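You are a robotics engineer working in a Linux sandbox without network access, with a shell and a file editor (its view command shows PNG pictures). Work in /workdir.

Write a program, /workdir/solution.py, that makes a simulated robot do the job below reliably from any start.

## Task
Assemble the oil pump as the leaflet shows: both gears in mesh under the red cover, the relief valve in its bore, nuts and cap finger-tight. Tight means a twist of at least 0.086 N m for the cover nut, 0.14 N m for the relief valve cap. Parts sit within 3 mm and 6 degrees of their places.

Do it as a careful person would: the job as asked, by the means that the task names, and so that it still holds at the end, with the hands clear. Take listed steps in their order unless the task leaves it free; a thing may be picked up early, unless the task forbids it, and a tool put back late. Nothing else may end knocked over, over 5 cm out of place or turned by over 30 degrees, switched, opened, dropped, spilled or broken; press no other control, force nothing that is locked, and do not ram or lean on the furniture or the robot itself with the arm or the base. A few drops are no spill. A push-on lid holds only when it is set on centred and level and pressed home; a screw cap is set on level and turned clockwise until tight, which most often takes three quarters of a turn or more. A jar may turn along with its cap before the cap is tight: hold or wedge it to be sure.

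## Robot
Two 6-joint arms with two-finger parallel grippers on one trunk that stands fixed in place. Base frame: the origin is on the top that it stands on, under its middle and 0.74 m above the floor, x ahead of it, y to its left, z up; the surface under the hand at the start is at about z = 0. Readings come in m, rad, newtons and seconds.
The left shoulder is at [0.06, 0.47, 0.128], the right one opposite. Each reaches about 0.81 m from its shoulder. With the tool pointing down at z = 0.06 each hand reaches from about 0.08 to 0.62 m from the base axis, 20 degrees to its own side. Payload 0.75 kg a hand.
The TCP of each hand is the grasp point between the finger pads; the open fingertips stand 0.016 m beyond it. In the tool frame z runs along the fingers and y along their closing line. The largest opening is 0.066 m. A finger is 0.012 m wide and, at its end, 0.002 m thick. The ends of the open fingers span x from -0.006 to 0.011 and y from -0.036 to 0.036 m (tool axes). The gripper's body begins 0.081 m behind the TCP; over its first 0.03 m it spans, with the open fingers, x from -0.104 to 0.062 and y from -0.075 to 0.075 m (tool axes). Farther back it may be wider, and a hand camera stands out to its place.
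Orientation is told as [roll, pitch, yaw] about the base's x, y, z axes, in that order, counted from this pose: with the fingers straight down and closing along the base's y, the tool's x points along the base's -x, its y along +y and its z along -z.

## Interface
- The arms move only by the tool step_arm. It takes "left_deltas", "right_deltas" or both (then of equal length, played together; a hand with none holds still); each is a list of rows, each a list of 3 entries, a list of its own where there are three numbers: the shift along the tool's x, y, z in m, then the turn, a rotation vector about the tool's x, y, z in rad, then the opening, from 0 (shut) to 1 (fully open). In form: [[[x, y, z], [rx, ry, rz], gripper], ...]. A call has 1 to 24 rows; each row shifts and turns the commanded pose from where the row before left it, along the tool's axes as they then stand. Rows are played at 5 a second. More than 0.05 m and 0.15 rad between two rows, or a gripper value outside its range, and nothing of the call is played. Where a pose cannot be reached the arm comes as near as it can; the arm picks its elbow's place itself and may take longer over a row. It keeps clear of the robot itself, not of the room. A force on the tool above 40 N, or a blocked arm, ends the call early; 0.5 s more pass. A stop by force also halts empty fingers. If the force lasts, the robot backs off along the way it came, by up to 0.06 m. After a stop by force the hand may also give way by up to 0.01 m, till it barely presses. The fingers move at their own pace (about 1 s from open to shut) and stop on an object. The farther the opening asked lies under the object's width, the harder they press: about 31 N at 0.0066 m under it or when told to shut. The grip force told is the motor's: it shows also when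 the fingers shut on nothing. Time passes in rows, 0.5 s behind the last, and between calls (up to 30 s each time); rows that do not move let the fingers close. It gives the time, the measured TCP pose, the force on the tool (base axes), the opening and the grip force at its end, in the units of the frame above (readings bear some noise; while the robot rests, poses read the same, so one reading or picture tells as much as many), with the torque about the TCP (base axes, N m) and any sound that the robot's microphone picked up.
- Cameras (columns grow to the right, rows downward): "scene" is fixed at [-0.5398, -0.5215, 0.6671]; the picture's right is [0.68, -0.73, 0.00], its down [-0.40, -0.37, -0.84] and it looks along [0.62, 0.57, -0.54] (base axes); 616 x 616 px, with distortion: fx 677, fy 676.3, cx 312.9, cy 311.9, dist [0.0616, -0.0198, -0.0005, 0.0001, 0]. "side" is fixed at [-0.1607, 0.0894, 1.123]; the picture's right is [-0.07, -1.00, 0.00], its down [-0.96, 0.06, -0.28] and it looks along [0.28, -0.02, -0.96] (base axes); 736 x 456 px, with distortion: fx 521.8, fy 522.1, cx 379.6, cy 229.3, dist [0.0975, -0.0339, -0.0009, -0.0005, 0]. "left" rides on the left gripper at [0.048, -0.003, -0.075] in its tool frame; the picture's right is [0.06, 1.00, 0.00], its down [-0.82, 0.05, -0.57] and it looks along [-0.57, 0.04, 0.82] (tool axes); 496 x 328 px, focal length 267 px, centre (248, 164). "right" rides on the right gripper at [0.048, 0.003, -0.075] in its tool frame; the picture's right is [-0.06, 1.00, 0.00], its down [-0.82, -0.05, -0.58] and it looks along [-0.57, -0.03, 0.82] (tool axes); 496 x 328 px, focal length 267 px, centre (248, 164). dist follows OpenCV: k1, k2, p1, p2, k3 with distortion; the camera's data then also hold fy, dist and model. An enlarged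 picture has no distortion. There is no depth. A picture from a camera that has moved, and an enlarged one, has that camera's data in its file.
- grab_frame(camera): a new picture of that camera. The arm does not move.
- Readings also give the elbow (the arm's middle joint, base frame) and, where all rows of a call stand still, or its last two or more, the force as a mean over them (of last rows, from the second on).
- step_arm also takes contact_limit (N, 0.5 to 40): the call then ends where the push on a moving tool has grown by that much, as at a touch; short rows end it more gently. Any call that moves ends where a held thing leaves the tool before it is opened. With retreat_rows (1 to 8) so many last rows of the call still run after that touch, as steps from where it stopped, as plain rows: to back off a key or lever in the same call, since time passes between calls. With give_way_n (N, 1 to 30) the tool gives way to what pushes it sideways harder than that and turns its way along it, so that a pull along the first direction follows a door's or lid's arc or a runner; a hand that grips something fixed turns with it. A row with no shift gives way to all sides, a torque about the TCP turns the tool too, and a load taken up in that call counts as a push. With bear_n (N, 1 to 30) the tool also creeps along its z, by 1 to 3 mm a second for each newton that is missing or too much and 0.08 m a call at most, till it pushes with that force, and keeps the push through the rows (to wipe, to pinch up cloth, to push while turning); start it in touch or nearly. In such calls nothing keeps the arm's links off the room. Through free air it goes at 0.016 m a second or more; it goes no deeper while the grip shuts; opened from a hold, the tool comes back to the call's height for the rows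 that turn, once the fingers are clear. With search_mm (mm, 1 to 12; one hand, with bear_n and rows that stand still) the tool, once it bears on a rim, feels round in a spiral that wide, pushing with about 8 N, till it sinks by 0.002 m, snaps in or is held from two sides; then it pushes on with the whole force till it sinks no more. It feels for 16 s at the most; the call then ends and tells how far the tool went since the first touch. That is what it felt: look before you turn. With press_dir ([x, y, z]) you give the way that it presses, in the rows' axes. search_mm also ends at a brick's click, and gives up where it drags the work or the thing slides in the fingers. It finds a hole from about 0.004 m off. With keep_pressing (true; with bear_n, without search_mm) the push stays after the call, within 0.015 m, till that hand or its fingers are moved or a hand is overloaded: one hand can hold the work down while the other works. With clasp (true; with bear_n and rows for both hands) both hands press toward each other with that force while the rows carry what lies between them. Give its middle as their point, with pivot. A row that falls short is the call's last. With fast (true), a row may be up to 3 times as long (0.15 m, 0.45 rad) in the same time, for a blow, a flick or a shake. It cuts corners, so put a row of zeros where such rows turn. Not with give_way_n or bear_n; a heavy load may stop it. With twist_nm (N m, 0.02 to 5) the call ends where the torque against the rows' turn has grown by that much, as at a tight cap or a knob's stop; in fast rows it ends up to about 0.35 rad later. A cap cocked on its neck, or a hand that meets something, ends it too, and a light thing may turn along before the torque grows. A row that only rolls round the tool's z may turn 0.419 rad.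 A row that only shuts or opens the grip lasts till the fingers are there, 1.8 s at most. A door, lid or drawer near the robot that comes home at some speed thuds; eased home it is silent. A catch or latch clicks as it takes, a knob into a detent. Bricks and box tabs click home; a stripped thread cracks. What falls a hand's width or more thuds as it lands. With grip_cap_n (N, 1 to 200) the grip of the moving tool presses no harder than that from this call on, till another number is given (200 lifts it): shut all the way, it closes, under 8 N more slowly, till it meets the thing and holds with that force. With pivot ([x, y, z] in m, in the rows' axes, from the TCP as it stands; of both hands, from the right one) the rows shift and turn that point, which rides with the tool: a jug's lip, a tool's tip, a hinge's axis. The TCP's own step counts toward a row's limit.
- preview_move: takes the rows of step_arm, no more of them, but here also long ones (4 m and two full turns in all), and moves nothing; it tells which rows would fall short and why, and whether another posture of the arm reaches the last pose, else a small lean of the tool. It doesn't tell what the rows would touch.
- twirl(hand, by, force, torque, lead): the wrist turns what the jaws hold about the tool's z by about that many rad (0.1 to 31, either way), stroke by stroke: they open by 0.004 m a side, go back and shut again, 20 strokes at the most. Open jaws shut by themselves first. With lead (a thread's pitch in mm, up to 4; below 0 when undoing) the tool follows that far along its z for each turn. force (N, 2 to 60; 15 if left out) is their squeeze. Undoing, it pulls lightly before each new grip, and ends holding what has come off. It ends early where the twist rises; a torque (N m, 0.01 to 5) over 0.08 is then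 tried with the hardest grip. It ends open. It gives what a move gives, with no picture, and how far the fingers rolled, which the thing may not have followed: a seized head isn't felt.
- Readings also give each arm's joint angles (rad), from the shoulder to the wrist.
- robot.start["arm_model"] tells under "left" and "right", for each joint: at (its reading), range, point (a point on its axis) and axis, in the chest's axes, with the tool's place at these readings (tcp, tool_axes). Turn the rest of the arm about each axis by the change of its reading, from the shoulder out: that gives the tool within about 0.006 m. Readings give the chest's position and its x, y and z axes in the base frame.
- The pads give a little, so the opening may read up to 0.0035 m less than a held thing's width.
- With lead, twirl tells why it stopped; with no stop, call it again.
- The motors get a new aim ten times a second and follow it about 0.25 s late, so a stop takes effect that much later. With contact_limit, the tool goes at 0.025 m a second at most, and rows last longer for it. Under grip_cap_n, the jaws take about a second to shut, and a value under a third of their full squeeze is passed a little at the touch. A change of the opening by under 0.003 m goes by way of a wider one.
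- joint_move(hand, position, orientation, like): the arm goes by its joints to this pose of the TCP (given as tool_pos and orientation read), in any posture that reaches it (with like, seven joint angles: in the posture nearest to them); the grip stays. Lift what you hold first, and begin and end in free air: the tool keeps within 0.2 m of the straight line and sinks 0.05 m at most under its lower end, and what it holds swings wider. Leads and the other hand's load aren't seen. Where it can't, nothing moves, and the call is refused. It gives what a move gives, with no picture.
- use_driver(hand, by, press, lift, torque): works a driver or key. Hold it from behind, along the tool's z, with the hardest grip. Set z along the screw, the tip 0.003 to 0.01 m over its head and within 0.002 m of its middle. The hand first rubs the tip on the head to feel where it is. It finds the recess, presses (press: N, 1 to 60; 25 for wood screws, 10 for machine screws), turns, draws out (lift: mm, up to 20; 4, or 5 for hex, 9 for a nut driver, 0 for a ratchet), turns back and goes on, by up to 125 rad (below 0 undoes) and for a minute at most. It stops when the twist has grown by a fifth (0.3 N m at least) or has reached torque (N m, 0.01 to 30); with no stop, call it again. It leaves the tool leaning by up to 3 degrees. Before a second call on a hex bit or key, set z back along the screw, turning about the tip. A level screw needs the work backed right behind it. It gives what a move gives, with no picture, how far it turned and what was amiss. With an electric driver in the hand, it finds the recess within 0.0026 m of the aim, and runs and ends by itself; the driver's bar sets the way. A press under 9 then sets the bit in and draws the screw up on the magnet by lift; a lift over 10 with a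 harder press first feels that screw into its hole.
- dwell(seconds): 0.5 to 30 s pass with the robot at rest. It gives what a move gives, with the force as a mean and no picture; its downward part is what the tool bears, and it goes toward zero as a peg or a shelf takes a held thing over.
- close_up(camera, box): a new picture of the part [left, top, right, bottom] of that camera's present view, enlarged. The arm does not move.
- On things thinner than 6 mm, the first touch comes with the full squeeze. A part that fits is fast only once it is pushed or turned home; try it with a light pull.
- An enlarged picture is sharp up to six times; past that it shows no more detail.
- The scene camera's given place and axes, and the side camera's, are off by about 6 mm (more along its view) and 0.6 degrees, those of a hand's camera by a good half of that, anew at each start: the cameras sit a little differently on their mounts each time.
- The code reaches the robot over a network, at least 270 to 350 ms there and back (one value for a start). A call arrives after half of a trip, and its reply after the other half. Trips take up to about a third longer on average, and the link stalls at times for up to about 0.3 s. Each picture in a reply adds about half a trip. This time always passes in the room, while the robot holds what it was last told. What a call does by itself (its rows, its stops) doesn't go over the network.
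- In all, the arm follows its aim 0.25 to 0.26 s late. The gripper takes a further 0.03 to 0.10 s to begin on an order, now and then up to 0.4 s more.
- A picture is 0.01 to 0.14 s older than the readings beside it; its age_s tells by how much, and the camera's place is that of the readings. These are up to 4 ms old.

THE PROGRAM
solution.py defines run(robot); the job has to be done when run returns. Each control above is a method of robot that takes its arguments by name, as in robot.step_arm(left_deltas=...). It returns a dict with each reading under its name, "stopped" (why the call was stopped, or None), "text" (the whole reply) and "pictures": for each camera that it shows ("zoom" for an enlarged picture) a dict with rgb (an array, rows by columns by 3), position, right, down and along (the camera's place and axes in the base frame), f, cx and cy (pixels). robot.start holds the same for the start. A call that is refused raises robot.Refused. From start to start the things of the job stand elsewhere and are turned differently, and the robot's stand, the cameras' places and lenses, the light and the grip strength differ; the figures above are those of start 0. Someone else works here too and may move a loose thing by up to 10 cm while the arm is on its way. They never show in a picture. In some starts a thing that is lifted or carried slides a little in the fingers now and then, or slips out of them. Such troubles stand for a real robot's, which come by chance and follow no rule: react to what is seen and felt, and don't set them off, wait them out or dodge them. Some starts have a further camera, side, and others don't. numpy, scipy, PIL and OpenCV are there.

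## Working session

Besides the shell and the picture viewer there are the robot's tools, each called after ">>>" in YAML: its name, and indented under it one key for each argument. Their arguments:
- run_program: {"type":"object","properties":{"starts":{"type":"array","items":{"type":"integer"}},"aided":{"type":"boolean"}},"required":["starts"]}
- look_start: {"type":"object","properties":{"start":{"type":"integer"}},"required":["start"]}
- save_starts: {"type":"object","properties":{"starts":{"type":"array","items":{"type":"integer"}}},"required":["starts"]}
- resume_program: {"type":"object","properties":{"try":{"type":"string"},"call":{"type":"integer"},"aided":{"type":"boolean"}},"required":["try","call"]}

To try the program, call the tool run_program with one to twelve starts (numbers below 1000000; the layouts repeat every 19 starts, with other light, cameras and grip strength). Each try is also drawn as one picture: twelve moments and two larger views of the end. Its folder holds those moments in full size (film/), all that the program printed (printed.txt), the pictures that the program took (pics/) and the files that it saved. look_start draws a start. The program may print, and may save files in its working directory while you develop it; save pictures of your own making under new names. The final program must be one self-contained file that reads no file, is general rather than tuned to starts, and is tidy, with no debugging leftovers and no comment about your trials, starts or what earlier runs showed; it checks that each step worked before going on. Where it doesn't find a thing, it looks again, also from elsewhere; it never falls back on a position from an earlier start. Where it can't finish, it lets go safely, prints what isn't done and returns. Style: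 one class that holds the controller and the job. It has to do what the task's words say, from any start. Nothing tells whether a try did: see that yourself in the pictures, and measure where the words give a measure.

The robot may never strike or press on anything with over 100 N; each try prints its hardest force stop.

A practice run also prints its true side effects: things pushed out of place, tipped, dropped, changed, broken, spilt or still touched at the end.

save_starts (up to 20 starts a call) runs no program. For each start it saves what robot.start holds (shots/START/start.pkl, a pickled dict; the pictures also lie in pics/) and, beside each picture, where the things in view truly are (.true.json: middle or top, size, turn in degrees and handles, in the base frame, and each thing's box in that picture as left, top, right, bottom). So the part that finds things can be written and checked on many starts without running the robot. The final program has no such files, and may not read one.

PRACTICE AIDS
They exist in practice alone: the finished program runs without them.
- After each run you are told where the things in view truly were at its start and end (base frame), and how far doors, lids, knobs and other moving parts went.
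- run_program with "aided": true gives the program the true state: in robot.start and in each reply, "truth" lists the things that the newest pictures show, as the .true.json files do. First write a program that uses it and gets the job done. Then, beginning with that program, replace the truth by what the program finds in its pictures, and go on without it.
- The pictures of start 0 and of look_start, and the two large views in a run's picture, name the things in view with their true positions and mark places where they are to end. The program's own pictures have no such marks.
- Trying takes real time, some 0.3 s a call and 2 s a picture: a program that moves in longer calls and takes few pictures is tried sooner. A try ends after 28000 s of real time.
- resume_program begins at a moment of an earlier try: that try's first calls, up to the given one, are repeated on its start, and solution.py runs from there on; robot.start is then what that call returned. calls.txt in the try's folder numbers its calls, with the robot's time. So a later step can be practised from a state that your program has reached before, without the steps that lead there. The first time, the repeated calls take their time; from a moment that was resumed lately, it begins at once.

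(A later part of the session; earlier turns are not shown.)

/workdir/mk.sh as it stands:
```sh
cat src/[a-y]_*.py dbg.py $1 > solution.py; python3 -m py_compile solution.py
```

```bash
cd /workdir && cat src/g_job.py
```

```text
# ------------------------------------------------------------------- the job

class Setback(Exception):
    """A step did not work as planned."""


class PumpAssembly:
    """Drives the robot through the leaflet's steps."""

    def __init__(self, robot):
        self.robot = robot
        self.arms = [Arm(name, robot.start) for name in ('left', 'right')]
        self.watchers = [Camera(name, robot.start) for name in ('side', 'scene')
                         if name in robot.start['pictures']]
        self.calibration = Calibration(self.arms + self.watchers)
        self.bench = Bench(self.arms)
        self.body = self.bench.body
        spare = list(self.bench.parts)
        self.steps = [(spare.pop([part.kind for part in spare].index(kind)), *rest) for kind, *rest in STEPS]
        self.fitted = []
        self.surveyed = False
        self.station = None  # where the body stood before the robot moved it
        self.attempt = None  # the arm and the tool pose of the try in hand
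        self.to_turn = 0.0   # the angle that the thread in work is expected to run yet

    # ---- moving

    def order(self, control, **arguments):
        try:
            reply = getattr(self.robot, control)(**arguments)
        except self.robot.Refused as refusal:
            for arm in self.arms:
                arm.command, arm.adrift = arm.q + arm.lead(arm.q), True
            raise Setback(f'{control} was refused: {refusal}') from None
        for arm in self.arms:
            arm.read(reply)
        self.reply = reply  #DBG
        return reply

    def anchor(self, arm):
        """Set the command afresh, since rows only tell changes of it, and bend a stretched elbow."""
        arm.command = arm.balance(arm.q + max(0.5 - arm.q[2], 0) * np.array([0, -0.52, 1, 0, -0.48, 0]))
        T = arm.chain(arm.command)[0]
        self.order('joint_move', hand=arm.name, position=(T[:3, 3] / 1000).tolist(),
                   orientation=Rotation.from_matrix(T[:3, :3] @ DOWN).as_euler('xyz').tolist(),
                   like=np.insert(arm.command, 2, 0).tolist())
        arm.adrift = False

    def send(self, arm, commands, **options):
        """Play joint commands as rows, splitting those that are too long."""
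        rows, at = [], arm.chain(arm.command)[0]
        for command in commands:
            step = between(at, arm.chain(command)[0])
            rolls = np.array_equal(command[:5], arm.command[:5])
            turn = abs(command[5] - arm.command[5]) / 0.41 if rolls else np.linalg.norm(step[3:]) / 0.145
            pieces = int(max(np.linalg.norm(step[:3]) / 46, turn)) + 1
            for q in np.linspace(arm.command, command, pieces + 1)[1:]:
                to = arm.chain(q)[0]
                step, at = between(np.eye(4), inv(at) @ to), to
                step[:5] *= not rolls
                rows.append([(step[:3] / 1000).tolist(), step[3:].tolist(), arm.opening / FULL_GAP])
            arm.command = command
        for first in range(0, len(rows), 24):
            reply = self.order('step_arm', **{arm.name + '_deltas': rows[first:first + 24]}, **options)
            if reply['stopped']:
                arm.command, arm.adrift = arm.q, True
                if not options:
                    raise Setback(f"the {arm.name} arm was stopped: {reply['stopped']}")
                break
        return reply

    def follow(self, arm, waypoints, pace=1.0):
        """Ease through joint waypoints, leading each joint by its friction, and learn that lead."""
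        run = np.r_[0, np.cumsum(list(map(Bench.stride, waypoints, waypoints[1:])))]
        count = int(run[-1] / pace) + 3
        speed = np.minimum(np.minimum(np.arange(1, count + 1) / 2, (np.arange(count, 0, -1) / 3) ** 2), 1)
        marks = np.cumsum(speed) / speed.sum() * run[-1]
        path = np.column_stack([np.interp(marks, run, joint) for joint in np.transpose(waypoints)])
        moving = np.ptp(waypoints, axis=0) > arm.LEAST_STEP
        commands, last = [], arm.q
        for q in path:
            arm.way = np.where(moving & (q != last), np.sign(q - last), arm.way)
            commands.append(np.where(moving, q + arm.lead(q), arm.command))
            last = q
        q0 = arm.q  #DBG
        self.send(arm, commands)
        self.moves.append((arm.name, self.reply['time_s'], q0, last, arm.q, arm.command, arm.way, moving, arm.gravity(last), arm.held and arm.held.kind))  #DBG
        short = np.where(moving, last - arm.q, 0)
        if np.abs(short).max() > 0.05:
            arm.command = arm.q + arm.lead(arm.q)
            raise Setback(f'the {arm.name} arm fell short')
        for way, trim in arm.trim.items():
            trim += np.where(arm.way == way, 0.35, 0.15) * short
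            np.clip(trim, -0.025, 0.025, out=trim)

    def glide(self, arm, T, pace=0.5):
        """Move the tool along a straight line."""
        start = arm.tool()
        step = between(start, T)
        pieces = int(np.linalg.norm(step[:3]) / 8) + 1
        waypoints = [arm.solve(nudged(start, step * (k + 1) / pieces)) for k in range(pieces)]
        if any(q is None or abs(q[5] - arm.q[5]) > np.pi for q in waypoints):
            raise Setback(f'a pose is out of the reach of the {arm.name} arm')
        self.follow(arm, [arm.q] + waypoints, pace)

    def settle(self, arm, T, tolerance):
        """Glide to T and correct till the tool is within tolerance of it."""
        for tries in range(10):
            miss = between(arm.tool(), T)
            if np.linalg.norm(miss * (1, 1, 0.5, 25, 25, 15)) < tolerance + 0.13 * max(tries - 2, 0):
                break
            self.glide(arm, T)
        self.log('settle', tries, between(arm.tool(), T) * K)  #DBG

    def travel(self, arm, T):
        """Take the tool to T by a clear route, once the other arm is out of the way."""
        for other in self.arms:
            if other is not arm:
                self.park(other)
        self.go(arm, T)

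    def go(self, arm, T):
        if arm.adrift:
            self.anchor(arm)
        goal = arm.solve(T)
        waypoints = None if goal is None else self.bench.route(arm, goal)
        if waypoints is None:
            raise Setback(f'the {arm.name} arm has no clear way')
        arm.parked = False
        self.follow(arm, waypoints)
        self.log('travel', arm.name, len(waypoints), T[:3, 3], between(arm.tool(), T) * K)  #DBG

    def hover(self, arm, T, height):
        """Travel to a pose over T."""
        q = self.bench.lifted(arm, T, height)
        if q is None:
            raise Setback(f'a pose is out of the reach of the {arm.name} arm')
        self.travel(arm, arm.tool(q))

    def park(self, arm):
        if not arm.parked:
            self.go(arm, pose(arm.base + (270, 0, 170), DOWN))
            arm.parked = True

    def lower(self, arm, T, step, expected):
        """Go down to T step by step; returns by how much something held the tool up.

        Friction alone can spoil a step, so a stall above the expected height has to come twice.
        """
        trim = copy.deepcopy(arm.trim)
        left, stalls = (arm.tool() - T)[2, 3], 0
        while left > 0.8:
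            drop = min(step, left)
            self.glide(arm, raised(T, left - drop))
            gone = left - (arm.tool() - T)[2, 3]
            left -= gone
            self.log('lower', between(arm.tool(), T) * K, self.reply[arm.name + '_ft_force'])  #DBG
            stalls = stalls + 1 if gone < 0.3 * drop else max(stalls - 0.5, 0)
            if gone < 0.3 * drop and (left < expected or stalls >= 2):
                arm.trim = trim
                break
        return left

    def set_fingers(self, arm, opening):
        """Let the arm rest where it is while the fingers go to an opening, or shut on a part."""
        arm.opening = min(opening, FULL_GAP)
        self.send(arm, [arm.balance(arm.q)] * (3 + int(abs(arm.gap - max(arm.opening, arm.width)) / 12)))

    # ---- looking

    def close_up(self, camera, T, box, but=None):
        """An enlarged view of a box given in the frame T."""
        whole = View(camera.picture, camera.eye(camera.q))
        flat = np.clip((whole.project(apply(T, corners_of(box))) - whole.centre) / whole.f, -1, 1) if box is not WHOLE_VIEW else np.array([[-1.0, -1], [1, 1]])
        flat *= 1 + camera.picture.get('dist', [0])[0] * (flat ** 2).sum(1, keepdims=True)
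        pixels = np.clip(flat * whole.f + whole.centre, 0, whole.size)
        size = whole.size * np.clip((np.ptp(pixels, axis=0) / whole.size).max(), 1 / 6, 1)
        corner = np.clip((pixels.min(0) + pixels.max(0) - size) / 2, 0, whole.size - size)
        reply = self.robot.close_up(camera=camera.name, box=[int(v) for v in np.r_[corner, corner + size]])
        self.note(reply)  #DBG
        return View(reply['pictures']['zoom'], whole.T, self.blockers(camera, but))

    def blockers(self, camera, but=None):
        """What may hide things from a camera, other than this part and those fitted to it."""
        parts = [(part.shape, part.T) for part in self.bench.known([but] + self.fitted)]
        hands = [solid for arm in self.arms for solid in arm.solids(arm.tool(), arm.gap)[:4 if arm is camera else None]]
        return hands + self.bench.screens + parts

    def view_of(self, camera, part, margin):
        self.update_places()
        return self.close_up(camera, part.T, part.box + (-margin, margin), part)

    def find_fingers(self, arm):
        """Learn where the camera sits on the hand from how it sees the open fingers."""
        shape = fingers_shape(arm.gap)
        view = View(arm.picture, arm.lens())
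        _, shift = view.slide(shape, np.eye(4), 8, 0.4)
        guess = pose(view.T[:3, :2] @ shift / view.scale(np.zeros(3)))
        match = refine(shape, guess, [view], [4, 4, 4, 0.01, 0.01, 0.01], (3, 2, 1, 0.6, 0.4, 0.3))
        self.log('fingers', match.share)  #DBG
        if match.share > 0.8:
            self.calibration.add_fingers(arm, match)

    def update_places(self):
        for arm in self.arms:
            if arm.held:
                arm.held.T = arm.tool() @ arm.hold
        for part in self.bench.parts:
            if part.seat is not None:
                part.T = None if self.body.T is None else self.body.T @ part.seat

    def take_in(self, camera, part, view, match):
        """Place a part by its match; one that stands upright also calibrates the camera."""
        T, height = self.bench.rested(part, match.T, view.T[:3, 3], 1.5 if self.surveyed else 15)
        if height or tilt_of(T) > (0.3 if part.kind != 'cover' or not self.surveyed else 0.09):
            part.T, part.landmark = T, None
            return
        size = 2 if 'rack' in part.kind else part.shape.reach
        part.landmark = self.calibration.add(camera, view.T, match, size, part.landmark)
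        for other in self.bench.parts:
            if other.landmark is not None:
                other.T = self.calibration.landmark(other.landmark)
        self.update_places()
        view.T, view.blockers = camera.eye(camera.q), self.blockers(camera, part)
        part.T = refine(part.shape, part.T, [view], [2, 2, 0.3, 1e-4, 1e-4, 0.03], (1, 0.5, 0.3)).T
        self.update_places()

    def spot(self, camera, part):
        """Measure a part that rests on the bench; False if it is in plain view no longer."""
        doubt = np.array([9, 9, 6, 0, 0, 0.03])
        if part.landmark is not None:
            doubt = np.sqrt(np.diag(self.calibration.expected(camera, part.landmark)))
        span = 3 * doubt[:2].max() + 8
        view = self.view_of(camera, part, span)
        if len(view.outline(part.shape, part.T)[0]) < 80:
            self.log('HIDDEN', part.kind)  #DBG
            return True
        turn = 0.55 if part.shape.reach < 30 else 3 * doubt[5] + 0.05
        match = locate(view, part.shape, part.T, 8, turn / 2)
        if match.share < 0.72:
            wider = locate(view, part.shape, part.T, span, turn, 2.5 * doubt[2])
            match = max(match, wider, key=lambda match: match.share)
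        seen = match.share > 0.58 and match.count > 60 and abs(tilt_of(match.T) - tilt_of(part.T)) < 0.25
        if seen:
            self.take_in(camera, part, view, match)
        self.show(('look_' if seen else 'lost_') + part.kind, view, part, match)  #DBG
        return seen

    def look(self, arm, part):
        """Measure a part from close by, and search for it if it is no longer there."""
        if not self.spot(arm, part):
            self.search(part, arm)
            raise Setback(f'the {part.kind} was not where it had been')

    def look_in_hand(self, arm):
        """Measure how the held part sits in the fingers; False if that cannot be made out."""
        part = arm.held
        if arm.gap < arm.width - 4:
            raise Setback(f'the {part.kind} has left the fingers')
        view = self.view_of(arm, part, 12)
        local, spans = view.moved(inv(arm.tool())), (2, 1.2, 0.6, 0.4, 0.3)
        match = refine(part.shape, arm.hold, [local], [2, 0.5, 0.7, 0.02, 0.1, 0.05], spans)
        if match.share < arm.hold_share - 0.07:
            deep = TIP_Z - apply(arm.hold, part.cloud)[:, 2].min()
            slid = [pose((x, 0, PAD_Z + z), rot(EY * swing)) @ pose(-EZ * PAD_Z) @ arm.hold
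                    for x in (-3, 0, 3) for z in np.arange(-6, deep, 1.2) for swing in np.arange(-4, 5) * 0.08]
            slid.sort(key=lambda T: -local.slide(part.shape, T, 0, 0.5)[0])
            for guess in slid[:5]:
                other = refine(part.shape, guess, [local], [1, 0.5, 4, 0.02, 0.2, 0.05], spans, arm.hold)
                match = other if other.share > match.share + 0.02 else match
        self.log('hold change', between(arm.hold, match.T) * K, 'gap', arm.gap)  #DBG
        if match.share > 0.48:
            arm.hold, arm.hold_share = match.T, max(match.share, 0.75)
        self.update_places()
        self.show('held_' + part.kind, view, part, match)  #DBG
        return match.share > 0.48

    def look_on_body(self, arm, part, aside=1.0, upward=2.0):
        """A part's pose in the body's frame, within this leeway of its seat; None if it is not there."""
        view = self.view_of(arm, part, 10)
        guess = locate(view, part.shape, part.T, 7, 12 / part.shape.reach).T
        eye, leeway = view.T[:3, 3], np.array([aside, aside, upward])
        ray = (part.middle(guess) - eye) / leeway
        depth = ray @ ((part.middle(part.T) - part.middle(guess)) / leeway) / (ray @ ray)
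        match = refine(part.shape, pose(ray * leeway * depth) @ guess, [view], [*leeway, 0.03, 0.03, 1],
                       (1.2, 0.6, 0.4, 0.3), upright(*part.T[:3, 3], yaw_of(guess)))
        found = inv(self.body.T) @ match.T
        self.log('on body', between(part.seat, found) * K, match.share)  #DBG
        self.show('onbody_' + part.kind, view, part, match)  #DBG
        there = match.share > 0.55 and apart(found, part.seat) < 2.5 + aside and tilt_of(found) < 0.12
        return found if there else None

    # ---- searching
< truncated lines 294-396 >
...own if lookout[1][:3, 0] @ T[:3, 0] < 0.1]
            self.look_for_wall(arm)
        self.park(self.arms[-1])
        self.place_leaflet(7)
        self.surveyed = True
        return True

    # ---- handling

    def grasp(self, arm, part, grip):
        """Come down on a part along the fingers, steered by the hand's camera, and shut them."""
        arm.opening, self.attempt = FULL_GAP, (arm, grip.at(part.T))
        clear = TIP_Z - apply(inv(grip.G), part.cloud)[:, 2].min()
        self.hover(arm, backed(grip.at(part.T), clear + 35), 10)
        self.look(arm, part)
        arm.opening = grip.wide
        for _ in range(3):
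            self.settle(arm, backed(grip.at(part.T), clear + 5), 1.5)
            self.look(arm, part)
            if apart(inv(arm.tool()) @ grip.at(part.T), np.eye(4)) < 3:
                break
        if self.bench.clearance(arm, grip.at(part.T), grip.wide, self.bench.obstacles([part])) < -2:
            raise Setback(f'there is no room for the fingers round the {part.kind}')
        self.settle(arm, grip.at(part.T), 0.8)
        arm.width = grip.width
        self.set_fingers(arm, 0)
        self.log('gap', arm.gap, 'force', self.reply[arm.name + '_grasp_force'])  #DBG
        arm.held, arm.hold, part.landmark = part, inv(arm.tool()) @ part.T, None
        if not -3.5 < arm.gap - grip.width < 1:
            self.let_go(arm)
            raise Setback(f'the fingers did not close well on the {part.kind}')

    def pick(self, arm, part, grip):
        self.grasp(arm, part, grip)
        arm.hold_share = 0.75
        self.look_in_hand(arm)
        self.glide(arm, raised(backed(arm.tool(), 15), 10))
        self.look_in_hand(arm)

    def let_go(self, arm):
        """Open the fingers a little, draw back clear and open them fully."""
        self.update_places()
        arm.held = None
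        self.set_fingers(arm, max(arm.gap, arm.width) + 7)
        for T in (backed(arm.tool(), distance) for distance in (35, 25, 15)):
            q = arm.solve(T)
            if q is not None and arm.leeway(q) > 0:
                self.glide(arm, T)
                break
        self.set_fingers(arm, FULL_GAP)

    def put_down(self, arm):
        """Set the held part down on a free spot, as nearly upright as the grip allows."""
        part, target = arm.held, self.bench.resting_place(arm)
        if target is None:
            raise Setback(f'there is no room to set the {part.kind} down')
        self.attempt = arm, target @ inv(arm.hold)
        self.log('PUT DOWN', part.kind, round(tilt_of(target) / DEG), target[:3, 3])  #DBG
        self.hover(arm, target @ inv(arm.hold), 15)
        self.look_in_hand(arm)
        self.lower(arm, raised(target, -2) @ inv(arm.hold), 4, 5)
        self.let_go(arm)
        if not self.spot(arm, part):
            self.search(part, arm)

    def insert(self, arm, seat, engage, enough):
        """Hold the part true over its seat and lower it; tells whether it came near enough."""
        self.attempt = arm, self.body.T @ seat @ inv(arm.hold)
        self.hover(arm, self.body.T @ seat @ inv(arm.hold), engage + 27)
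        for attempt in range(4):
            if not self.look_in_hand(arm) and not self.look_in_hand(arm):
                self.put_down(arm)
                raise Setback('a part has shifted in the fingers')
            self.look(arm, self.body)
            T = self.body.T @ seat @ inv(arm.hold)
            if attempt and apart(arm.tool(), T) < 3:
                break
            self.settle(arm, raised(T, engage + (5 if apart(arm.tool(), T) < 8 else 27)), 1.5)
        for _ in range(3):
            self.settle(arm, raised(T, engage + 2.5), 0.7)
            short = self.lower(arm, raised(T, -1), 3 if arm.held.kind in THREADS else 5, enough) - 1
            self.log('SHORT', arm.held.kind, short)  #DBG
            if short < enough:
                return True
            self.body.landmark = None
            self.glide(arm, raised(arm.tool(), engage + 7 - short))
            self.look_in_hand(arm)
            self.look(arm, self.body)
            T = self.body.T @ seat @ inv(arm.hold)
        return False

    # ---- the leaflet's steps

    def seats_for(self, kind, seat):
        """The turns of a seat that are as good as each other; the idler's teeth meet the drive's gaps."""
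        first, step = 0, 360 if kind == 'cover' else 15
        if kind == 'idler':
            first, step = 18 - yaw_of(self.fitted[0].seat) / DEG, 36
        return [self.body.T @ seat @ upright(0, 0, 0, (first + turn) * DEG) for turn in range(0, 360, step)]

    def choose_grip(self, part, seats, rise):
        """An arm and a grip that take the part to its seat, or else to a better place on the bench."""
        grips = grips_of(part.kind, (0, 15, -15), 25)
        _, arm, grip, _ = self.bench.cheapest(part, self.arms, grips, part.T, seats, rise)
        as_it_lies = [tilt for tilt in RESTS.get(part.kind, []) if tilt and abs(tilt - tilt_of(part.T) / DEG) < 30]
        plan = (arm, grip) if arm else self.bench.righting(part, part.T) or self.bench.relay(part, part.T, as_it_lies)
        if not plan:
            raise Setback(f'no hand can take the {part.kind}')
        self.log('PLAN', part.kind, plan[0].name, plan[1].cost, 'lean', 180 - tilt_of(plan[1].G) / DEG, 'direct', bool(arm))  #DBG
        return plan

    def make_room(self):
        """Drag the body a little way if it stands where no hand could turn a nut or the cap."""
        if self.body.T is None:
            self.search(self.body)
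        if self.station is None or apart(self.station, self.body.T) > 50:
            self.station = self.body.T
        fixed = self.bench.obstacles([part for part in self.bench.parts if 'rack' not in part.kind])
        threads = [(part, seat) for part, seat, _ in self.steps[len(self.fitted):] if part.kind in THREADS]

        def cost(T):
            return sum(self.bench.sweep(part, (T @ seat)[:3, 3], fixed)[0] for part, seat in threads)

        if cost(self.body.T) < np.inf:
            return True
        around = self.bench.obstacles([self.body] + [part for part, *_ in self.steps if part.seat is not None])
        around = cKDTree(around[around[:, 2] < STUD_Z, :2])
        targets = [upright(*shift) @ self.station for shift in ring(33, corners=12)]
        targets = [T for T in targets if around.query(apply(T, self.body.cloud)[:, :2])[0].min() > 6]
        best, target = min([(cost(T), T) for T in targets] + [(np.inf, None)], key=lambda option: option[0])
        grips = grips_of('body', (0, 15, -15))
        _, arm, grip, _ = self.bench.cheapest(self.body, self.arms, grips, self.body.T, [self.body.T], 35)
        if arm is None or best == np.inf:
            return True
        self.log('DRAG', arm.name, target[:3, 3], best)  #DBG
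        self.grasp(arm, self.body, grip)
        goal = target @ inv(arm.hold)
        for _ in range(12):
            step = between(arm.tool(), goal)
            self.log('drag', step * K, self.reply[arm.name + '_ft_force'], (arm.command - arm.q))  #DBG
            if apart(arm.tool(), goal) < 3:
                break
            aim = arm.solve(nudged(arm.tool(), step * min(1, 6 / apart(arm.tool(), goal))))
            if aim is None:
                break
            self.send(arm, np.linspace(arm.command, arm.command + aim - arm.q, 4)[1:])
        self.let_go(arm)
        self.look(arm, self.body)
        return False

    def place(self, part, seat, engage):
        """One try at getting a part onto its seat; tells whether it is there."""
        for thing in (self.body, part):
            if thing.T is None:
                self.search(thing)
        arm = next((arm for arm in self.arms if arm.held), None)
        if arm is None:
            arm, grip = self.choose_grip(part, self.seats_for(part.kind, seat), engage + 27)
            self.pick(arm, part, grip)
        seats = self.seats_for(part.kind, seat) if arm.hold[2, 2] < -0.9 else []
        target = self.bench.cheapest(part, [arm], [Grip(inv(arm.hold), arm.width)], None, seats, engage + 20)[3]
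        if target is None:
            self.put_down(arm)
            return False
        seat = inv(self.body.T) @ target
        pitch, rest, _ = THREADS.get(part.kind, (1, 0, 0))
        if not self.insert(arm, seat, engage, rest + 3.5 if rest else 6):
            raise Setback(f'the {part.kind} did not go in')
        part.seat, self.to_turn = raised(seat, rest), 2 * np.pi * rest / pitch
        self.let_go(arm)
        return True

    def inspect(self, part, seat):
        """See that a part is on its seat or thread, if need be from other sides; returns its height."""
        arm = min(self.arms, key=lambda arm: apart(arm.tool(), part.T))
        rest = THREADS[part.kind][1] if part.kind in THREADS else 0
        for tries in range(3):
            if tries or apart(arm.tool(), part.T) > 35:
                grips = grips_of(part.kind, (0, 15, -15), 30)
                _, arm, grip, T = self.bench.cheapest(part, self.arms, grips, None, [raised(part.T, 35)], 5)
                if arm is None:
                    raise Setback(f'no hand can look at the {part.kind}')
                self.bench.letdowns.append((arm, T @ grip.G))
                self.travel(arm, T @ grip.G)
            self.look(arm, self.body)
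            found = self.look_on_body(arm, part)
            height = np.inf if found is None else (found - seat)[2, 3]
            if height < rest + (6 if part.shape.reach < 8 else 3.5):
                astray = abs((found - part.seat)[2, 3]) > 2.5
                z = seat[2, 3] + np.clip(height, 0, rest) if astray else part.seat[2, 3]
                part.seat = upright(*seat[:2, 3], z, yaw_of(found))
                return height
        part.seat = None
        raise Setback(f'the {part.kind} is not on its seat')

    def roll(self, arm, angle, rows, **options):
        """Turn the hand clockwise about its own axis; returns the twist that resists it."""
        way = -np.sign(arm.chain(arm.q)[2][5, 2]) * np.eye(6)[5]
        self.send(arm, [arm.command + way * angle * (k + 1) / rows for k in range(rows)], **options)
        return arm.torque[2]

    def screw(self, part, seat):
        """Run a nut or the cap down stroke by stroke; tells whether it is down and tight."""
        pitch, _, tight = THREADS[part.kind]
        _, arm, first, whole = self.bench.sweep(part, part.T[:3, 3], self.bench.obstacles([part]))
        if arm is None:
            raise Setback(f'no hand can turn the {part.kind}')
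        self.log('SWEEP', _, arm.name, whole / DEG)  #DBG
        self.attempt, grips = (arm, first), grips_of(part.kind, (0,), 0)
        arm.width = grips[0].width
        loose = arm.opening = 1.16 * arm.width + 4
        self.hover(arm, first, 25)
        self.look(arm, self.body)
        twists, enough = [0, 0, 0], tight + 0.07
        for count in range(int(50 / whole) + 3):
            found = self.look_on_body(arm, part, 3.0, 0.3)
            if found is None:
                raise Setback(f'the {part.kind} is not on its thread')
            self.body.T, self.body.landmark = self.body.T @ upright(*(found - seat)[:2, 3]), None
            part.seat = upright(*part.seat[:3, 3], yaw_of(found))
            late, T = min((((yaw_of(first) - yaw_of(T) + 0.1) % (2 * np.pi) - 0.1, T) for T in
                           (raised(self.body.T, 1) @ part.seat @ grip.G for grip in grips)),
                          key=lambda option: option[0])
            stroke = whole - late + 0.06
            if not count:
                self.settle(arm, raised(T, 12), 1.5)
            self.settle(arm, T, 0.8)
            self.set_fingers(arm, 0)
            self.log('regrip', arm.gap, between(arm.tool(), T) * K)  #DBG
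            if not -3.5 < arm.gap - arm.width < 1:
                raise Setback(f'the fingers did not close well on the {part.kind}')
            self.send(arm, [arm.press(3)])
            swift = np.clip(self.to_turn - 2.0, 0, stroke)
            if swift:
                self.roll(arm, swift, int(swift / 0.32) + 1, twist_nm=0.2)
            self.log('swift', swift, 'to turn', self.to_turn - swift, 'twist', arm.torque[2], self.reply['stopped'], between(arm.tool(), T)[:3], self.reply[arm.name + '_ft_force'])  #DBG
            turned = swift
            while turned < stroke - 0.01 and np.mean(twists[-3:]) < enough:
                step = min(0.06 if twists[-1] > 0.12 else 0.13, stroke - turned)
                turned += step
                twists.append(self.roll(arm, step, 2))
                self.log('inch', self.to_turn - turned, 'twist', twists[-1], 'lag', (arm.command - arm.q)[5], 'gap', arm.gap)  #DBG
            self.to_turn -= turned
            height = seat[2, 3] + max(self.to_turn, 0) / (2 * np.pi) * pitch
            part.seat = upright(*seat[:2, 3], height, yaw_of(part.seat) - turned)
            self.send(arm, [arm.balance(arm.q)])
            if np.mean(twists[-3:]) >= enough:
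                break
            self.set_fingers(arm, loose)
            self.roll(arm, -whole, 1)
        self.let_go(arm)
        return self.inspect(part, seat) < 2.5 and np.mean(twists[-3:]) >= enough

    def recover(self):
        """After a setback, bring the hands clear and give up the place of a part that has fallen."""
        for arm in self.arms:
            if arm.held is self.body or arm.held and arm.gap < arm.width - 4:
                part = arm.held
                self.let_go(arm)
                self.search(part, arm)
            elif not arm.held and arm.opening < FULL_GAP:
                self.let_go(arm)

    def persist(self, action, *arguments):
        """Repeat an action till it tells of success, recovering from setbacks."""
        trouble = None
        for _ in range(14):
            try:
                if trouble:
                    self.recover()
                trouble = None
                if action(*arguments):
                    return
            except Setback as setback:
                trouble = setback
                self.bench.letdowns += [self.attempt] if self.attempt else []
                self.attempt = None
                self.log('SETBACK', setback)  #DBG
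        raise trouble or Setback('it did not work after several tries')

    def fit(self, part, seat, engage):
        """One try at a step of the leaflet; tells whether the step is done."""
        if not self.make_room() or part.seat is None and not self.place(part, seat, engage):
            return False
        self.inspect(part, seat)
        return part.kind not in THREADS or self.screw(part, seat)

    def assemble(self):
        if not self.surveyed:  #DBG
          self.persist(self.survey)
        self.state('surveyed')  #DBG
        for part, seat, engage in self.steps[len(self.fitted):]:
            self.persist(self.fit, part, seat, engage)
            self.fitted.append(part)
            self.body.shape.riders += ((part.shape, part.seat),)
            self.state('DONE ' + part.kind)  #DBG
```

```bash
cd /workdir && sed -n 290,400p src/g_job.py
```

```text
        there = match.share > 0.55 and apart(found, part.seat) < 2.5 + aside and tilt_of(found) < 0.12
        return found if there else None

    # ---- searching

    def loose_parts(self):
        return [part for part in self.bench.parts if part.seat is None and all(arm.held is not part for arm in self.arms)]

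    def scan(self, camera, box):
        """Look over a piece of the bench and take in the parts whose places are not known."""
        view = self.close_up(camera, np.eye(4), box)
        masks = colour_masks(view)
        for colour in ('red', 'brass', 'blue', 'grey'):
            for pixel, area in blots(view, masks[colour])[:12]:
                place = view.on_plane(pixel, 10)
                size = area / view.scale(place) ** 2
                suspects = [part for part in self.loose_parts() if part.shape.colour == colour
                            and 0.12 < size / np.prod(np.sort(np.ptp(part.box, axis=1))[1:]) < 1.8]
                if all(part.T is not None for part in suspects) or not view.open_to(view.on_plane([pixel], -0.5))[0]:
                    continue
                reach = max(part.shape.reach for part in suspects) + 35
                zoom = self.close_up(camera, pose(place), ((-reach, reach), (-reach, reach), (0,)))
                like, match = recognise(zoom, view.rays(pixel), {part.kind: part for part in suspects}.values())
                if like:
                    part = min((part for part in suspects if part.kind == like.kind),
                               key=lambda part: 20 if part.T is None else apart(part.T, match.T))
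                    if part.T is not None and self.spot(camera, part):
                        continue
                    self.take_in(camera, part, zoom, match)
                    self.show('found_' + part.kind, zoom, part, match)  #DBG
                    self.log('found by', camera.name, np.array(match.parts))  #DBG
                    view.T, view.blockers = camera.eye(camera.q), self.blockers(camera)

    def scan_from_afar(self, wanted):
        """Scan the bench through the fixed cameras, piece by piece, till the wanted parts are found."""
        for camera, y in itertools.product(self.watchers, (0, 325, -325)):
            if any(part.T is None for part in wanted):
                self.scan(camera, ((-50, 420), (y - 215, y + 215), (0,)))

    def look_out(self, arm, T):
        """From a high pose, calibrate the arm on the parts that are known and scan for the others."""
        arm.opening = arm.opening if arm.held else FULL_GAP
        self.travel(arm, T)
        marks = [part for part in self.bench.known() if part.landmark is not None and 'rack' not in part.kind]
        for part in sorted(marks, key=lambda part: -part.shape.reach):
            view = View(arm.picture, arm.eye(arm.q), self.blockers(arm, part))
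            if view.open_to(apply(part.T, part.cloud)).mean() > 0.8 and view.scale(part.T[:3, 3]) > 0.6:
                self.spot(arm, part)
        if len(self.bench.known()) < len(self.bench.parts):
            self.scan(arm, WHOLE_VIEW)

    def search(self, part, arm=None):
        """Find a part anew: as the cameras stand, then from lookouts, nearest to its last place first."""
        weights = np.ones(len(BENCH_CELLS))
        if part.T is not None:
            weights += 20 * (np.linalg.norm(BENCH_CELLS[:, :2] - part.T[:2, 3], axis=1) < 130)
        self.log('SEARCH', part.kind)  #DBG
        part.T = part.landmark = part.seat = None
        self.update_places()
        if arm:
            self.scan(arm, WHOLE_VIEW)
        self.scan_from_afar([part])
        lookouts = self.bench.lookouts() if part.T is None else []
        for _ in range(10):
            if part.T is not None:
                return
            arm, T, cells = max(lookouts, key=lambda lookout: weights[lookout[2]].sum() / (1 + bool(lookout[0].held)))
            weights[cells] *= 0.1
            self.look_out(arm, T)
            self.scan_from_afar([part])
        raise Setback(f'the {part.kind} cannot be found')

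    def place_leaflet(self, margin):
        """Find the leaflet's stand, which the hands have to keep clear of by this margin."""
        for camera in self.watchers:
            match = find_leaflet(self.close_up(camera, np.eye(4), WHOLE_VIEW))
            self.log('LEAFLET', camera.name, match.share, match.T[:3, 3], yaw_of(match.T) / DEG)  #DBG
            if match.share > 0.45:
                self.bench.set_fixture('leaflet', apply(match.T, LEAFLET_POINTS), margin)
                return

    def look_for_wall(self, arm):
        """Turn the hand's camera outward to see whether the elbow has room beyond the bench's end."""
        place = arm.base + (220, 0, 170) - 70 * arm.outward
        self.travel(arm, upright(*place, arm.outward[1] * 110 * DEG) @ pose(rotation=DOWN))
        view = self.close_up(arm, np.eye(4), WHOLE_VIEW)
        arm.walled = not open_beyond(view, arm)
        self.log('WALL', arm.name, arm.walled, view.contrast); pickle.dump((view.rgb, view.f, view.centre, view.T, arm.tool()), open('wall_%s.pkl' % arm.name, 'wb'))  #DBG

    def survey(self):
        """Find the leaflet and the parts, and calibrate both arms on them."""
        self.place_leaflet(25)
        for arm in self.arms:
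            self.find_fingers(arm)
            self.park(arm)
        self.scan_from_afar(self.bench.parts)
        lookouts = self.bench.lookouts()
        for arm in self.arms:
            own = [lookout for lookout in lookouts if lookout[0] is arm]
            for _ in range(2):
                weights = np.ones(len(BENCH_CELLS))
                for part in self.bench.known():
                    reach = part.shape.reach * ('rack' not in part.kind) + 25
                    weights += 30 * (np.linalg.norm(BENCH_CELLS[:, :2] - part.T[:2, 3], axis=1) < reach)
                _, T, _ = max(own, key=lambda lookout: weights[lookout[2]].sum())
                self.look_out(arm, T)
                own = [lookout for lookout in own if lookout[1][:3, 0] @ T[:3, 0] < 0.1]
            self.look_for_wall(arm)
        self.park(self.arms[-1])
        self.place_leaflet(7)
        self.surveyed = True
```

```bash
cd /workdir && cat src/f_bench.py
```

```text
# ---------------------------------------------------------- model of the bench

# Where each kind can be gripped: x and z of the pads' middle, width, turn between grips, cost.
GEAR_GRIPS = [(0, 43, 13, 18, 0), (0, 25, 41, 36, 40), (0, 7, 13, 18, 50)]
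GRIPS = {'body': [(POCKET_X, 43, 58.7, 180, 0), (-POCKET_X, 43, 58.7, 180, 0)],
         'drive': GEAR_GRIPS, 'idler': GEAR_GRIPS,
         'cover': [(2, 8, 56.5, 180, 0), (POCKET_X, 20.5, 22, 15, 25)],
         'nut': [(0, 8, 14, 10, 0), (0, 1, 19, 15, 45)],
         'plunger': [(0, 32.5, 6.4, 15, 0), (0, 9, 13.6, 15, 30)],
         'spring': [(0, 24, 12, 15, 0), (0, 14, 12, 15, 30)],
         'cap': [(0, 20, 27, 10, 0), (0, 6, 27, 30, 30)]}
PAD_Z = 11.0
# The tilts at which a kind may be let go on the bench; from under 42 degrees it falls upright.
RELEASES = {**RESTS, 'nut': (0, 20, 40, 90, 105, 180), 'cap': (0, 15, 90, 180)}
# Each thread's pitch, the length over which it runs down, and the twist that counts as tight.
THREADS = {'nut': (1.2, 7.2, 0.086), 'cap': (1.5, 6.0, 0.14)}
# The leaflet's steps: the part, its seat in the body's frame, how far over that it begins to engage.
STEPS = [('drive', upright(-POCKET_X, 0, POCKET_Z - TEETH_Z0), 22),
         ('idler', upright(POCKET_X, 0, POCKET_Z - TEETH_Z0), 22),
         ('cover', upright(0, 0, DECK_Z), 34),
         ('nut', upright(STUD_X, 0, DECK_Z + COVER_Z), 15),
         ('nut', upright(-STUD_X, 0, DECK_Z + COVER_Z), 15),
         ('plunger', upright(0, TOWER_Y, 34), 24),
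         ('spring', upright(0, TOWER_Y, 48), 22),
         ('cap', upright(0, TOWER_Y, 48), 29)]


def tube(radius, start, end):
    """Points on the surface of a column."""
    centres = np.linspace(start, end, int(np.linalg.norm(np.subtract(end, start)) / 15) + 2)
    circle = np.pad(ring(radius, corners=int(radius / 2.5) + 4), ((0, 0), (0, 1)))
    return (centres[:, None] + circle).reshape(-1, 3)


def tips_height(T, gap):
    return T[2] @ (3.5, 0, TIP_Z, 1) - 5 * abs(T[2, 0]) - (gap / 2 + 2) * abs(T[2, 1])


class Grip:
    """A pose G of the tool in a part's frame."""

    def __init__(self, G, width, cost=0.0):
        self.G, self.width, self.cost = G, width, cost
        self.wide = min(width + 12, FULL_GAP)
        self.spin = upright(0, 0, 0, -np.arctan2(G[1, 1], G[0, 1]))  # turns the closing line onto x

    def at(self, T):
        """The tool's pose for the part at T, raised a little if the fingertips would meet the bench."""
        T = T @ self.G
        return raised(T, min(max(1 - tips_height(T, self.wide), 0), 3.5))


@functools.cache
def grips_of(kind, leans, dearest=np.inf, shifts=(0,)):
    """The grips, leaning by these degrees and so far off centre, that touch with the pads alone."""
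    pads, cloud, grips = pose((0 if kind in THREADS else -3, 0, -PAD_Z)), Part(kind).cloud, []
    for x, z, across, step, cost in GRIPS[kind]:
        for turn, lean, shift in itertools.product(range(0, 360, step), leans, shifts):
            skew = abs(wrap(turn, 60)) if kind in THREADS and z > 2 else 0
            width = across * np.cos((30 - skew) * DEG) / np.cos(30 * DEG)
            G = upright(x, 0, z, turn * DEG) @ pose(EX * shift, rot(EY * lean * DEG) @ DOWN) @ pads
            inside = (FINGER[0].outside(apply(inv(G @ side), cloud)).max(1).min() < 0
                      for side in finger_poses(width + 1) + finger_poses(width + 10))
            price = cost + 40 * bool(skew) + 6 * abs(shift)
            if price <= dearest and abs(shift) < 0.7 * width and not any(inside):
                grips.append(Grip(G, width, price + 20 * bool(lean) + 0.5 * abs(lean)))
    return grips


class Bench:
    """What stands on the bench, and the poses and routes that keep clear of it."""

    def __init__(self, arms):
        self.arms = arms
        self.parts = [Part(kind) for kind in [*SHAPES, 'nut']]
        self.body = self.parts[0]
        self.fixtures = {}  # points on the things that stay, and the margin to keep from them
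        self.screens = []   # the same things as solids that block the view
        self.letdowns = []  # the arms and tool poses with which a try has failed
        self.set_fixture('foot', tube(48, (0, 0, 0), (0, 0, 60)), 7)
        self.set_fixture('trunk', tube(22, (0, 0, 60), (-125, 0, 460)), 7)
        for arm, (radius, height) in itertools.product(arms, ((100, 12), (62, 85), (38, 160))):
            self.set_fixture((arm.name, radius), tube(radius, arm.base, arm.base + height * EZ), 6)

    def set_fixture(self, name, points, margin):
        self.fixtures[name] = points, margin
        self.screens = [(Solid(corners), np.eye(4)) for corners, _ in self.fixtures.values()]

    def known(self, but=()):
        return [part for part in self.parts if part.T is not None and part not in but]

    def obstacles(self, but=()):
        """Points on everything except these parts, and the margin to keep from each."""
        clouds = list(self.fixtures.values())
        clouds += [(apply(part.T, part.cloud), 0 if part.seat is not None or part is self.body else 2)
                   for part in self.known(but)]
        return np.vstack([np.c_[points, np.full(len(points), margin)] for points, margin in clouds])

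    def rested(self, part, T, eye, doubt):
        """A seen pose, moved along the line of sight till the part rests on something; and how high."""
        if not part.shape.period and tilt_of(T) > 0.3:
            T = T @ upright(0, 0, 0, wrap(np.arctan2(T[2, 1], T[2, 0]), np.pi / 2))
        ray, cloud = part.middle(T) - eye, apply(T, part.cloud)
        heights = np.arange(1 if part is self.body or 'rack' in part.kind else 85)
        shifts = np.outer(heights - cloud[:, 2].min(), ray / ray[2])
        sunk, sinking = (sum((thing.shape.contains(apply(inv(thing.T), cloud + shifts[:, None] - EZ * depth)).mean(1)
                              for thing in self.known([part])), 0 * heights) for depth in (0, 2.5))
        doubt -= 0.15 * ray[2] / part.shape.reach
        cost = (shifts[:, 2] / doubt) ** 2 + 100 * sunk + (heights > 0) * np.where(sinking > sunk, 12, 80)
        return pose(shifts[cost.argmin()]) @ T, cost.argmin()

    def clearance(self, arm, T, gap, obstacles, load=None):
        """The room left round the gripper at tool pose T, and round the load in it."""
        solids = arm.solids(T, gap) + ([(load.solid, T @ arm.hold)] if load else [])
        near = obstacles[np.linalg.norm(obstacles[:, :3] - apply(T, -80 * EZ), axis=1) < 190]
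        room = min(apply(T, corners_of(((-104, 62), (-26, 26), (-75,)), ((0,), (-75, 75), (-81,))))[:, 2].min() - 6, 40)
        room = min(room, 5 * tips_height(T, gap))
        for solid, at in solids if len(near) else ():
            room = min(room, (solid.outside(apply(inv(at), near[:, :3])).max(1) - near[:, 3]).min())
        return room

    def pose_cost(self, arm, T, gap, obstacles, approach):
        """How awkward it is to come to tool pose T from another; infinite if it cannot be done."""
        q, before = arm.solve(T), arm.solve(approach)
        if q is None or before is None or min(q[2], before[2]) < 0.75:
            return np.inf
        leeway = min(map(arm.leeway, (q, (q + before) / 2, before))) - 3
        room = self.clearance(arm, T, gap, obstacles)
        if min(room, leeway) < 0:
            return np.inf
        high = obstacles[obstacles[:, 3] > 2]
        roomy = min(self.clearance(arm, at, gap, high) for at in (T, approach))
        reach = np.linalg.norm((backed(T, 200)[:3, 3] - arm.base)[:2])
        facing = 0 if self.body.T is None or apart(T, self.body.T) > 70 else (inv(T) @ self.body.T)[0, 3]
        letdowns = sum(other is arm and np.linalg.norm(between(T, at) * (1, 1, 1, 40, 40, 40)) < 20
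                       for other, at in self.letdowns)
        faults = (4 * (5 - room), 0.5 * (25 - roomy), 2 * (12 - leeway), 0.15 * (reach - 480),
                  0.15 * (190 - reach), 20 * (abs(q[5]) - 2.6), 30 * (0.6 - q[4]), abs(q[5]),
                  200 * (q[2] - 2.55), 0.1 * facing + 7, 15 * letdowns)
        return np.maximum(faults, 0).sum() if roomy > 0 else np.inf

    def lifted(self, arm, T, height):
        """The joint angles for a pose over T, drawn in or out as far as the reach demands."""
        outward = unit((T[:3, 3] - arm.base) * (1, 1, 0))
        for shift in (0, -20, 20, -45, 45, -80, 80):
            q = arm.solve(pose(outward * shift + EZ * height) @ T)
            if q is not None and q[2] > 0.6 and arm.leeway(q) > (2 if height < 70 else 12):
                return q
        return None

    @staticmethod
    def stride(a, b):
        """The number of rows that it takes from one set of joint angles to another."""
        change = np.abs(b - a)
        return max(np.linalg.norm(change[:3] * (15, 13, 11)), 7.5 * (change[0] + change[3] + change[5]), 7 * change[4])

    def route(self, arm, goal):
        """Joint waypoints from where the arm is to the goal that keep clear of everything."""
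        obstacles = self.obstacles([arm.held])
        gap = max(arm.gap, arm.opening)
        start, end = arm.tool(), arm.tool(goal)

        def room(q):
            T = arm.tool(q)
            lowest = apply(T @ arm.hold, arm.held.cloud)[:, 2].min() if arm.held else T[2, 3] - TIP_Z
            return min(lowest, arm.leeway(q), self.clearance(arm, T, gap, obstacles, arm.held))

        def clear(a, b):
            key = a.tobytes(), b.tobytes(), wanted
            if key not in checked:
                steps = np.linspace(a, b, int(2 * self.stride(a, b)) + 2)
                checked[key] = all(room(q) > min(wanted, *[r - 2 + 3 * self.stride(q, e) for e, r in ends])
                                   for q in steps)
            return checked[key]

        checked, ends = {}, [(q, room(q)) for q in (arm.q, goal)]
        ups, downs = ([q] + [self.lifted(arm, T, h) for h in (35, 75, 120, 190)]
                      for q, T in ((arm.q, start), (goal, end)))
        random = np.random.default_rng(0)
        for detours, wanted in ((0, 12), (12, 12), (0, 5), (0, 0), (40, 3)):
            vias = [] if detours else [None]
            while len(vias) < detours:
                place = start[:3, 3] + random.random() * (end - start)[:3, 3] + random.normal(0, 90, 3)
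                place[0], place[2] = np.clip(place[0], 0, 280 if arm.held else 420), random.uniform(130, 280)
                via = arm.solve(pose(place, DOWN))
                if via is not None:
                    via[5] = arm.q[5] + (goal - arm.q)[5] * random.choice([0, 1, random.uniform(-0.5, 1.5)])
                    vias += [via] * int(abs(via[5]) < 3)
            routes = [[q for q in (arm.q, up, via, down, goal) if q is not None]
                      for up, via, down in itertools.product(ups, vias, downs)]
            for waypoints in sorted(routes, key=lambda route: sum(map(self.stride, route, route[1:]))):
                if all(map(clear, waypoints, waypoints[1:])):
                    return waypoints
        return None

    def lookouts(self):
        """Poses high over the bench: the arm, the tool's pose and the cells that its camera sees."""
        obstacles, found = self.obstacles(), []
        for arm, bearing, reach, yaw in itertools.product(self.arms, (5, 30, 55, 80), (275, 380), range(0, 360, 45)):
            place = arm.base + rot(-EZ * arm.outward[1] * bearing * DEG) @ (reach, 0, 230)
            T = upright(*place, yaw * DEG) @ pose(rotation=DOWN)
            if self.pose_cost(arm, T, FULL_GAP, obstacles, T) < 10:
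                view = View(arm.picture, T @ arm.lens(), arm.solids(T, FULL_GAP)[:4] + self.screens)
                near = np.linalg.norm(BENCH_CELLS - view.T[:3, 3], axis=1) < 480
                found.append((arm, T, near & view.open_to(BENCH_CELLS) & view.open_to(BENCH_CELLS + 70 * EZ)))
        return found

    def cheapest(self, part, arms, grips, source, targets, rise, spun=False):
        """The best (cost, arm, grip, target) for taking a part from a pose, or from the hand.

        If spun, the targets turn about their own axes so that the fingers close level.
        """
        obstacles, costs = self.obstacles([part]), {}

        def cost(arm, T, gap, approach):
            key = arm.name, gap, (T * (20, 20, 20, 1) + 0.123).round().astype(int).tobytes()
            if key not in costs:
                costs[key] = self.pose_cost(arm, T, gap, obstacles, approach) if T[2, 2] < -0.4 else np.inf
            return costs[key]

        best = np.inf, None, None, None
        for grip, arm in itertools.product(sorted(grips, key=lambda grip: grip.cost), arms):
            taking = grip.cost
            if source is not None and taking < best[0]:
                T = grip.at(source)
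                taking += cost(arm, T, grip.wide, backed(T, 35)) + 40 * abs(T[2, 1]) if abs(T[2, 1]) < 0.7 else np.inf
            for target in targets if taking < best[0] else ():
                target = target @ grip.spin if spun else target
                T = grip.at(target)
                total = taking + cost(arm, T, grip.width + 6, raised(T, rise))
                if total < best[0]:
                    best = total, arm, grip, target
        return best

    def sweep(self, part, place, obstacles):
        """The best (cost, arm, first tool pose, angle) of a stroke that turns a part at this place."""
        grip = grips_of(part.kind, (0,), 0)[0]
        poses = [upright(*place, -k * 6 * DEG) @ grip.G for k in range(60)]
        best = np.inf, None, None, None
        for arm in self.arms:
            costs = [self.pose_cost(arm, T, 1.16 * grip.width + 4, obstacles, raised(T, 35)) for T in poses]
            rolls = [arm.solve(T)[5] if cost < np.inf else 0 for T, cost in zip(poses, costs)]
            for first, flats in itertools.product(range(60), range(1, 6)):
                span = np.arange(first - 1, first + 10 * flats + 1) % 60
                cost = np.take(costs, span).mean() + 0.2 * np.take(costs, span).max() + 80 / flats
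                if cost < best[0] and np.abs(np.diff(np.take(rolls, span))).max() < 1:
                    best = cost, arm, poses[first], flats * np.pi / 3
        return best

    def free_spots(self, part, tilt):
        """Poses for setting a part down in the open, handy for its own side and for the body's."""
        low = self.obstacles([part])
        spots = np.mgrid[80:241:20, -300:301:20].reshape(2, -1).T
        room = cKDTree(low[low[:, 2] < 120, :2]).query(spots)[0] - np.ptp(part.box, axis=1)[:3 if tilt else 2].max() / 2
        cost = np.where(room < 14, np.inf, 0.03 * np.linalg.norm(spots - part.T[:2, 3], axis=1) - np.minimum(room, 50))
        for T in (part.T, self.body.T):
            base = min((arm.base[:2] for arm in self.arms), key=lambda base: np.linalg.norm(base - T[:2, 3]))
            reach = np.linalg.norm(spots - base, axis=1)
            cost += np.maximum(np.abs(reach - 360) - 80, 0) ** 2 / 200
        chosen = []
        while len(chosen) < 4 and cost.min() < np.inf:
            chosen.append(spots[cost.argmin()])
            cost[np.linalg.norm(spots - chosen[-1], axis=1) < 45] = np.inf
        return [upright(*spot) @ part.resting(lean, yaw * DEG)
                for spot in chosen for yaw in range(0, 360, 30) for lean in {tilt, -tilt}]

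    def relay(self, part, source, tilts):
        """An arm and a grip that set a part down in the open, at the first of these tilts that will do."""
        leans = [lean for lean in range(-180, 180, 12) if abs(abs(lean) - tilt_of(source) / DEG) < 62]
        for shifts in ((0,), (4, -4, 7, -7)):
            grips = grips_of(part.kind, tuple(leans), np.inf, shifts)
            for tilt in tilts:
                _, arm, grip, _ = self.cheapest(part, self.arms, grips, source, self.free_spots(part, tilt), 35, True)
                if arm:
                    return arm, grip
        return None

    def righting(self, part, source):
        """An arm and a grip that set a part down upright, or nearer to that than it is at source."""
        tilts = [tilt for tilt in RELEASES.get(part.kind, [0]) if not tilt or tilt < tilt_of(source) / DEG - 30]
        return self.relay(part, source, tilts)

    def resting_place(self, arm):
        """A pose for setting the held part down: upright, or else lying so that it can be righted."""
        part, grips, makeshift = arm.held, [Grip(inv(arm.hold), arm.width)], None
        for tilt in RELEASES.get(part.kind, [0]):
            options = [self.cheapest(part, [arm], grips, None, [T], 35, True) for T in self.free_spots(part, tilt)]
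            for cost, _, _, T in sorted(options, key=lambda option: option[0])[:8]:
                if cost < np.inf and (tilt < 42 or self.righting(part, T)):
                    return T
                makeshift = T if makeshift is None else makeshift
        return makeshift
```

```bash
cd /workdir && sh mk.sh drop.py && cat ev.sh dr.py tw.py seg.sh
```

```text
# events of a batch
for d in runs/$1_*; do echo "== $d $(grep -m1 ' force' $d/log.txt | cut -d' ' -f5) $(tail -1 $d/printed.txt | cut -c1-60) $(grep 'STATE end' $d/log.txt | cut -d' ' -f1)"; grep "SETBACK\|lost_\|HIDDEN\|DRAG" $d/log.txt | cut -c1-120 | head -${2:-10}; done
import sys,glob,re,collections
for d in sorted(glob.glob('runs/%s_*'%sys.argv[1])):
    S=collections.Counter(); ind=None; land=None; ok=[]
    for l in open(d+'/log.txt'):
        p=l.split()
        if 'INDUCED' in l: ind=p[2]; n0=p[0].split(':')[0]; land=None
        if ind and land is None and 'TRUE '+ind in l: land=re.sub(' +',' ',l[l.index('['):].strip())
        if 'SETBACK' in l and 'induced' not in l: S[' '.join(p[2:])[:48]]+=1
        if 'FAILED' in l: print(d[5:],p[2],n0 if ind else '-',p[0].split(':')[0],land,dict(S)); S=None
        if 'STATE DONE' in l:
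            if S is not None: ok.append('%s:%s%s'%(p[3][:3],land.split()[-1] if ind and land else '-','(%d)'%sum(S.values()) if S else ''))
            S=collections.Counter(); ind=None
    print('   ',d[5:],'ok',*ok)
import sys,glob
for d in sorted(glob.glob('runs/%s_*'%sys.argv[1])):
    I=[];z=''
    for l in open(d+'/log.txt'):
        p=l.split()
        if ' inch ' in l: I.append((float(p[2]),float(p[4]),float(p[8])))
        if ' on body ' in l: z=l[l.index('[')+1:].split()[2]
        if 'DONE nut' in l or 'DONE cap' in l:
            print(d[9:],p[3],'at %.2f'%I[-1][0],[round(i[1]*100) for i in I[-8:]],'gap+%.1f'%(I[-1][2]-I[0][2]),'z',z); I=[]
# seg.sh RUN_DIR from to
awk -F: -v a=$2 -v b=$3 '$1>=a && $1<=b' runs/$1/log.txt | grep -v "${4:-TRUE \(drive\|idler\|cover\)\|settle\|#[0-9]* onbody}" | sed 's/  */ /g' | cut -c1-140 | awk '/inch/{printf "%s(%s) ", $3,$5; next}{print}' | cut -c1-700 | head -${5:-70}
```

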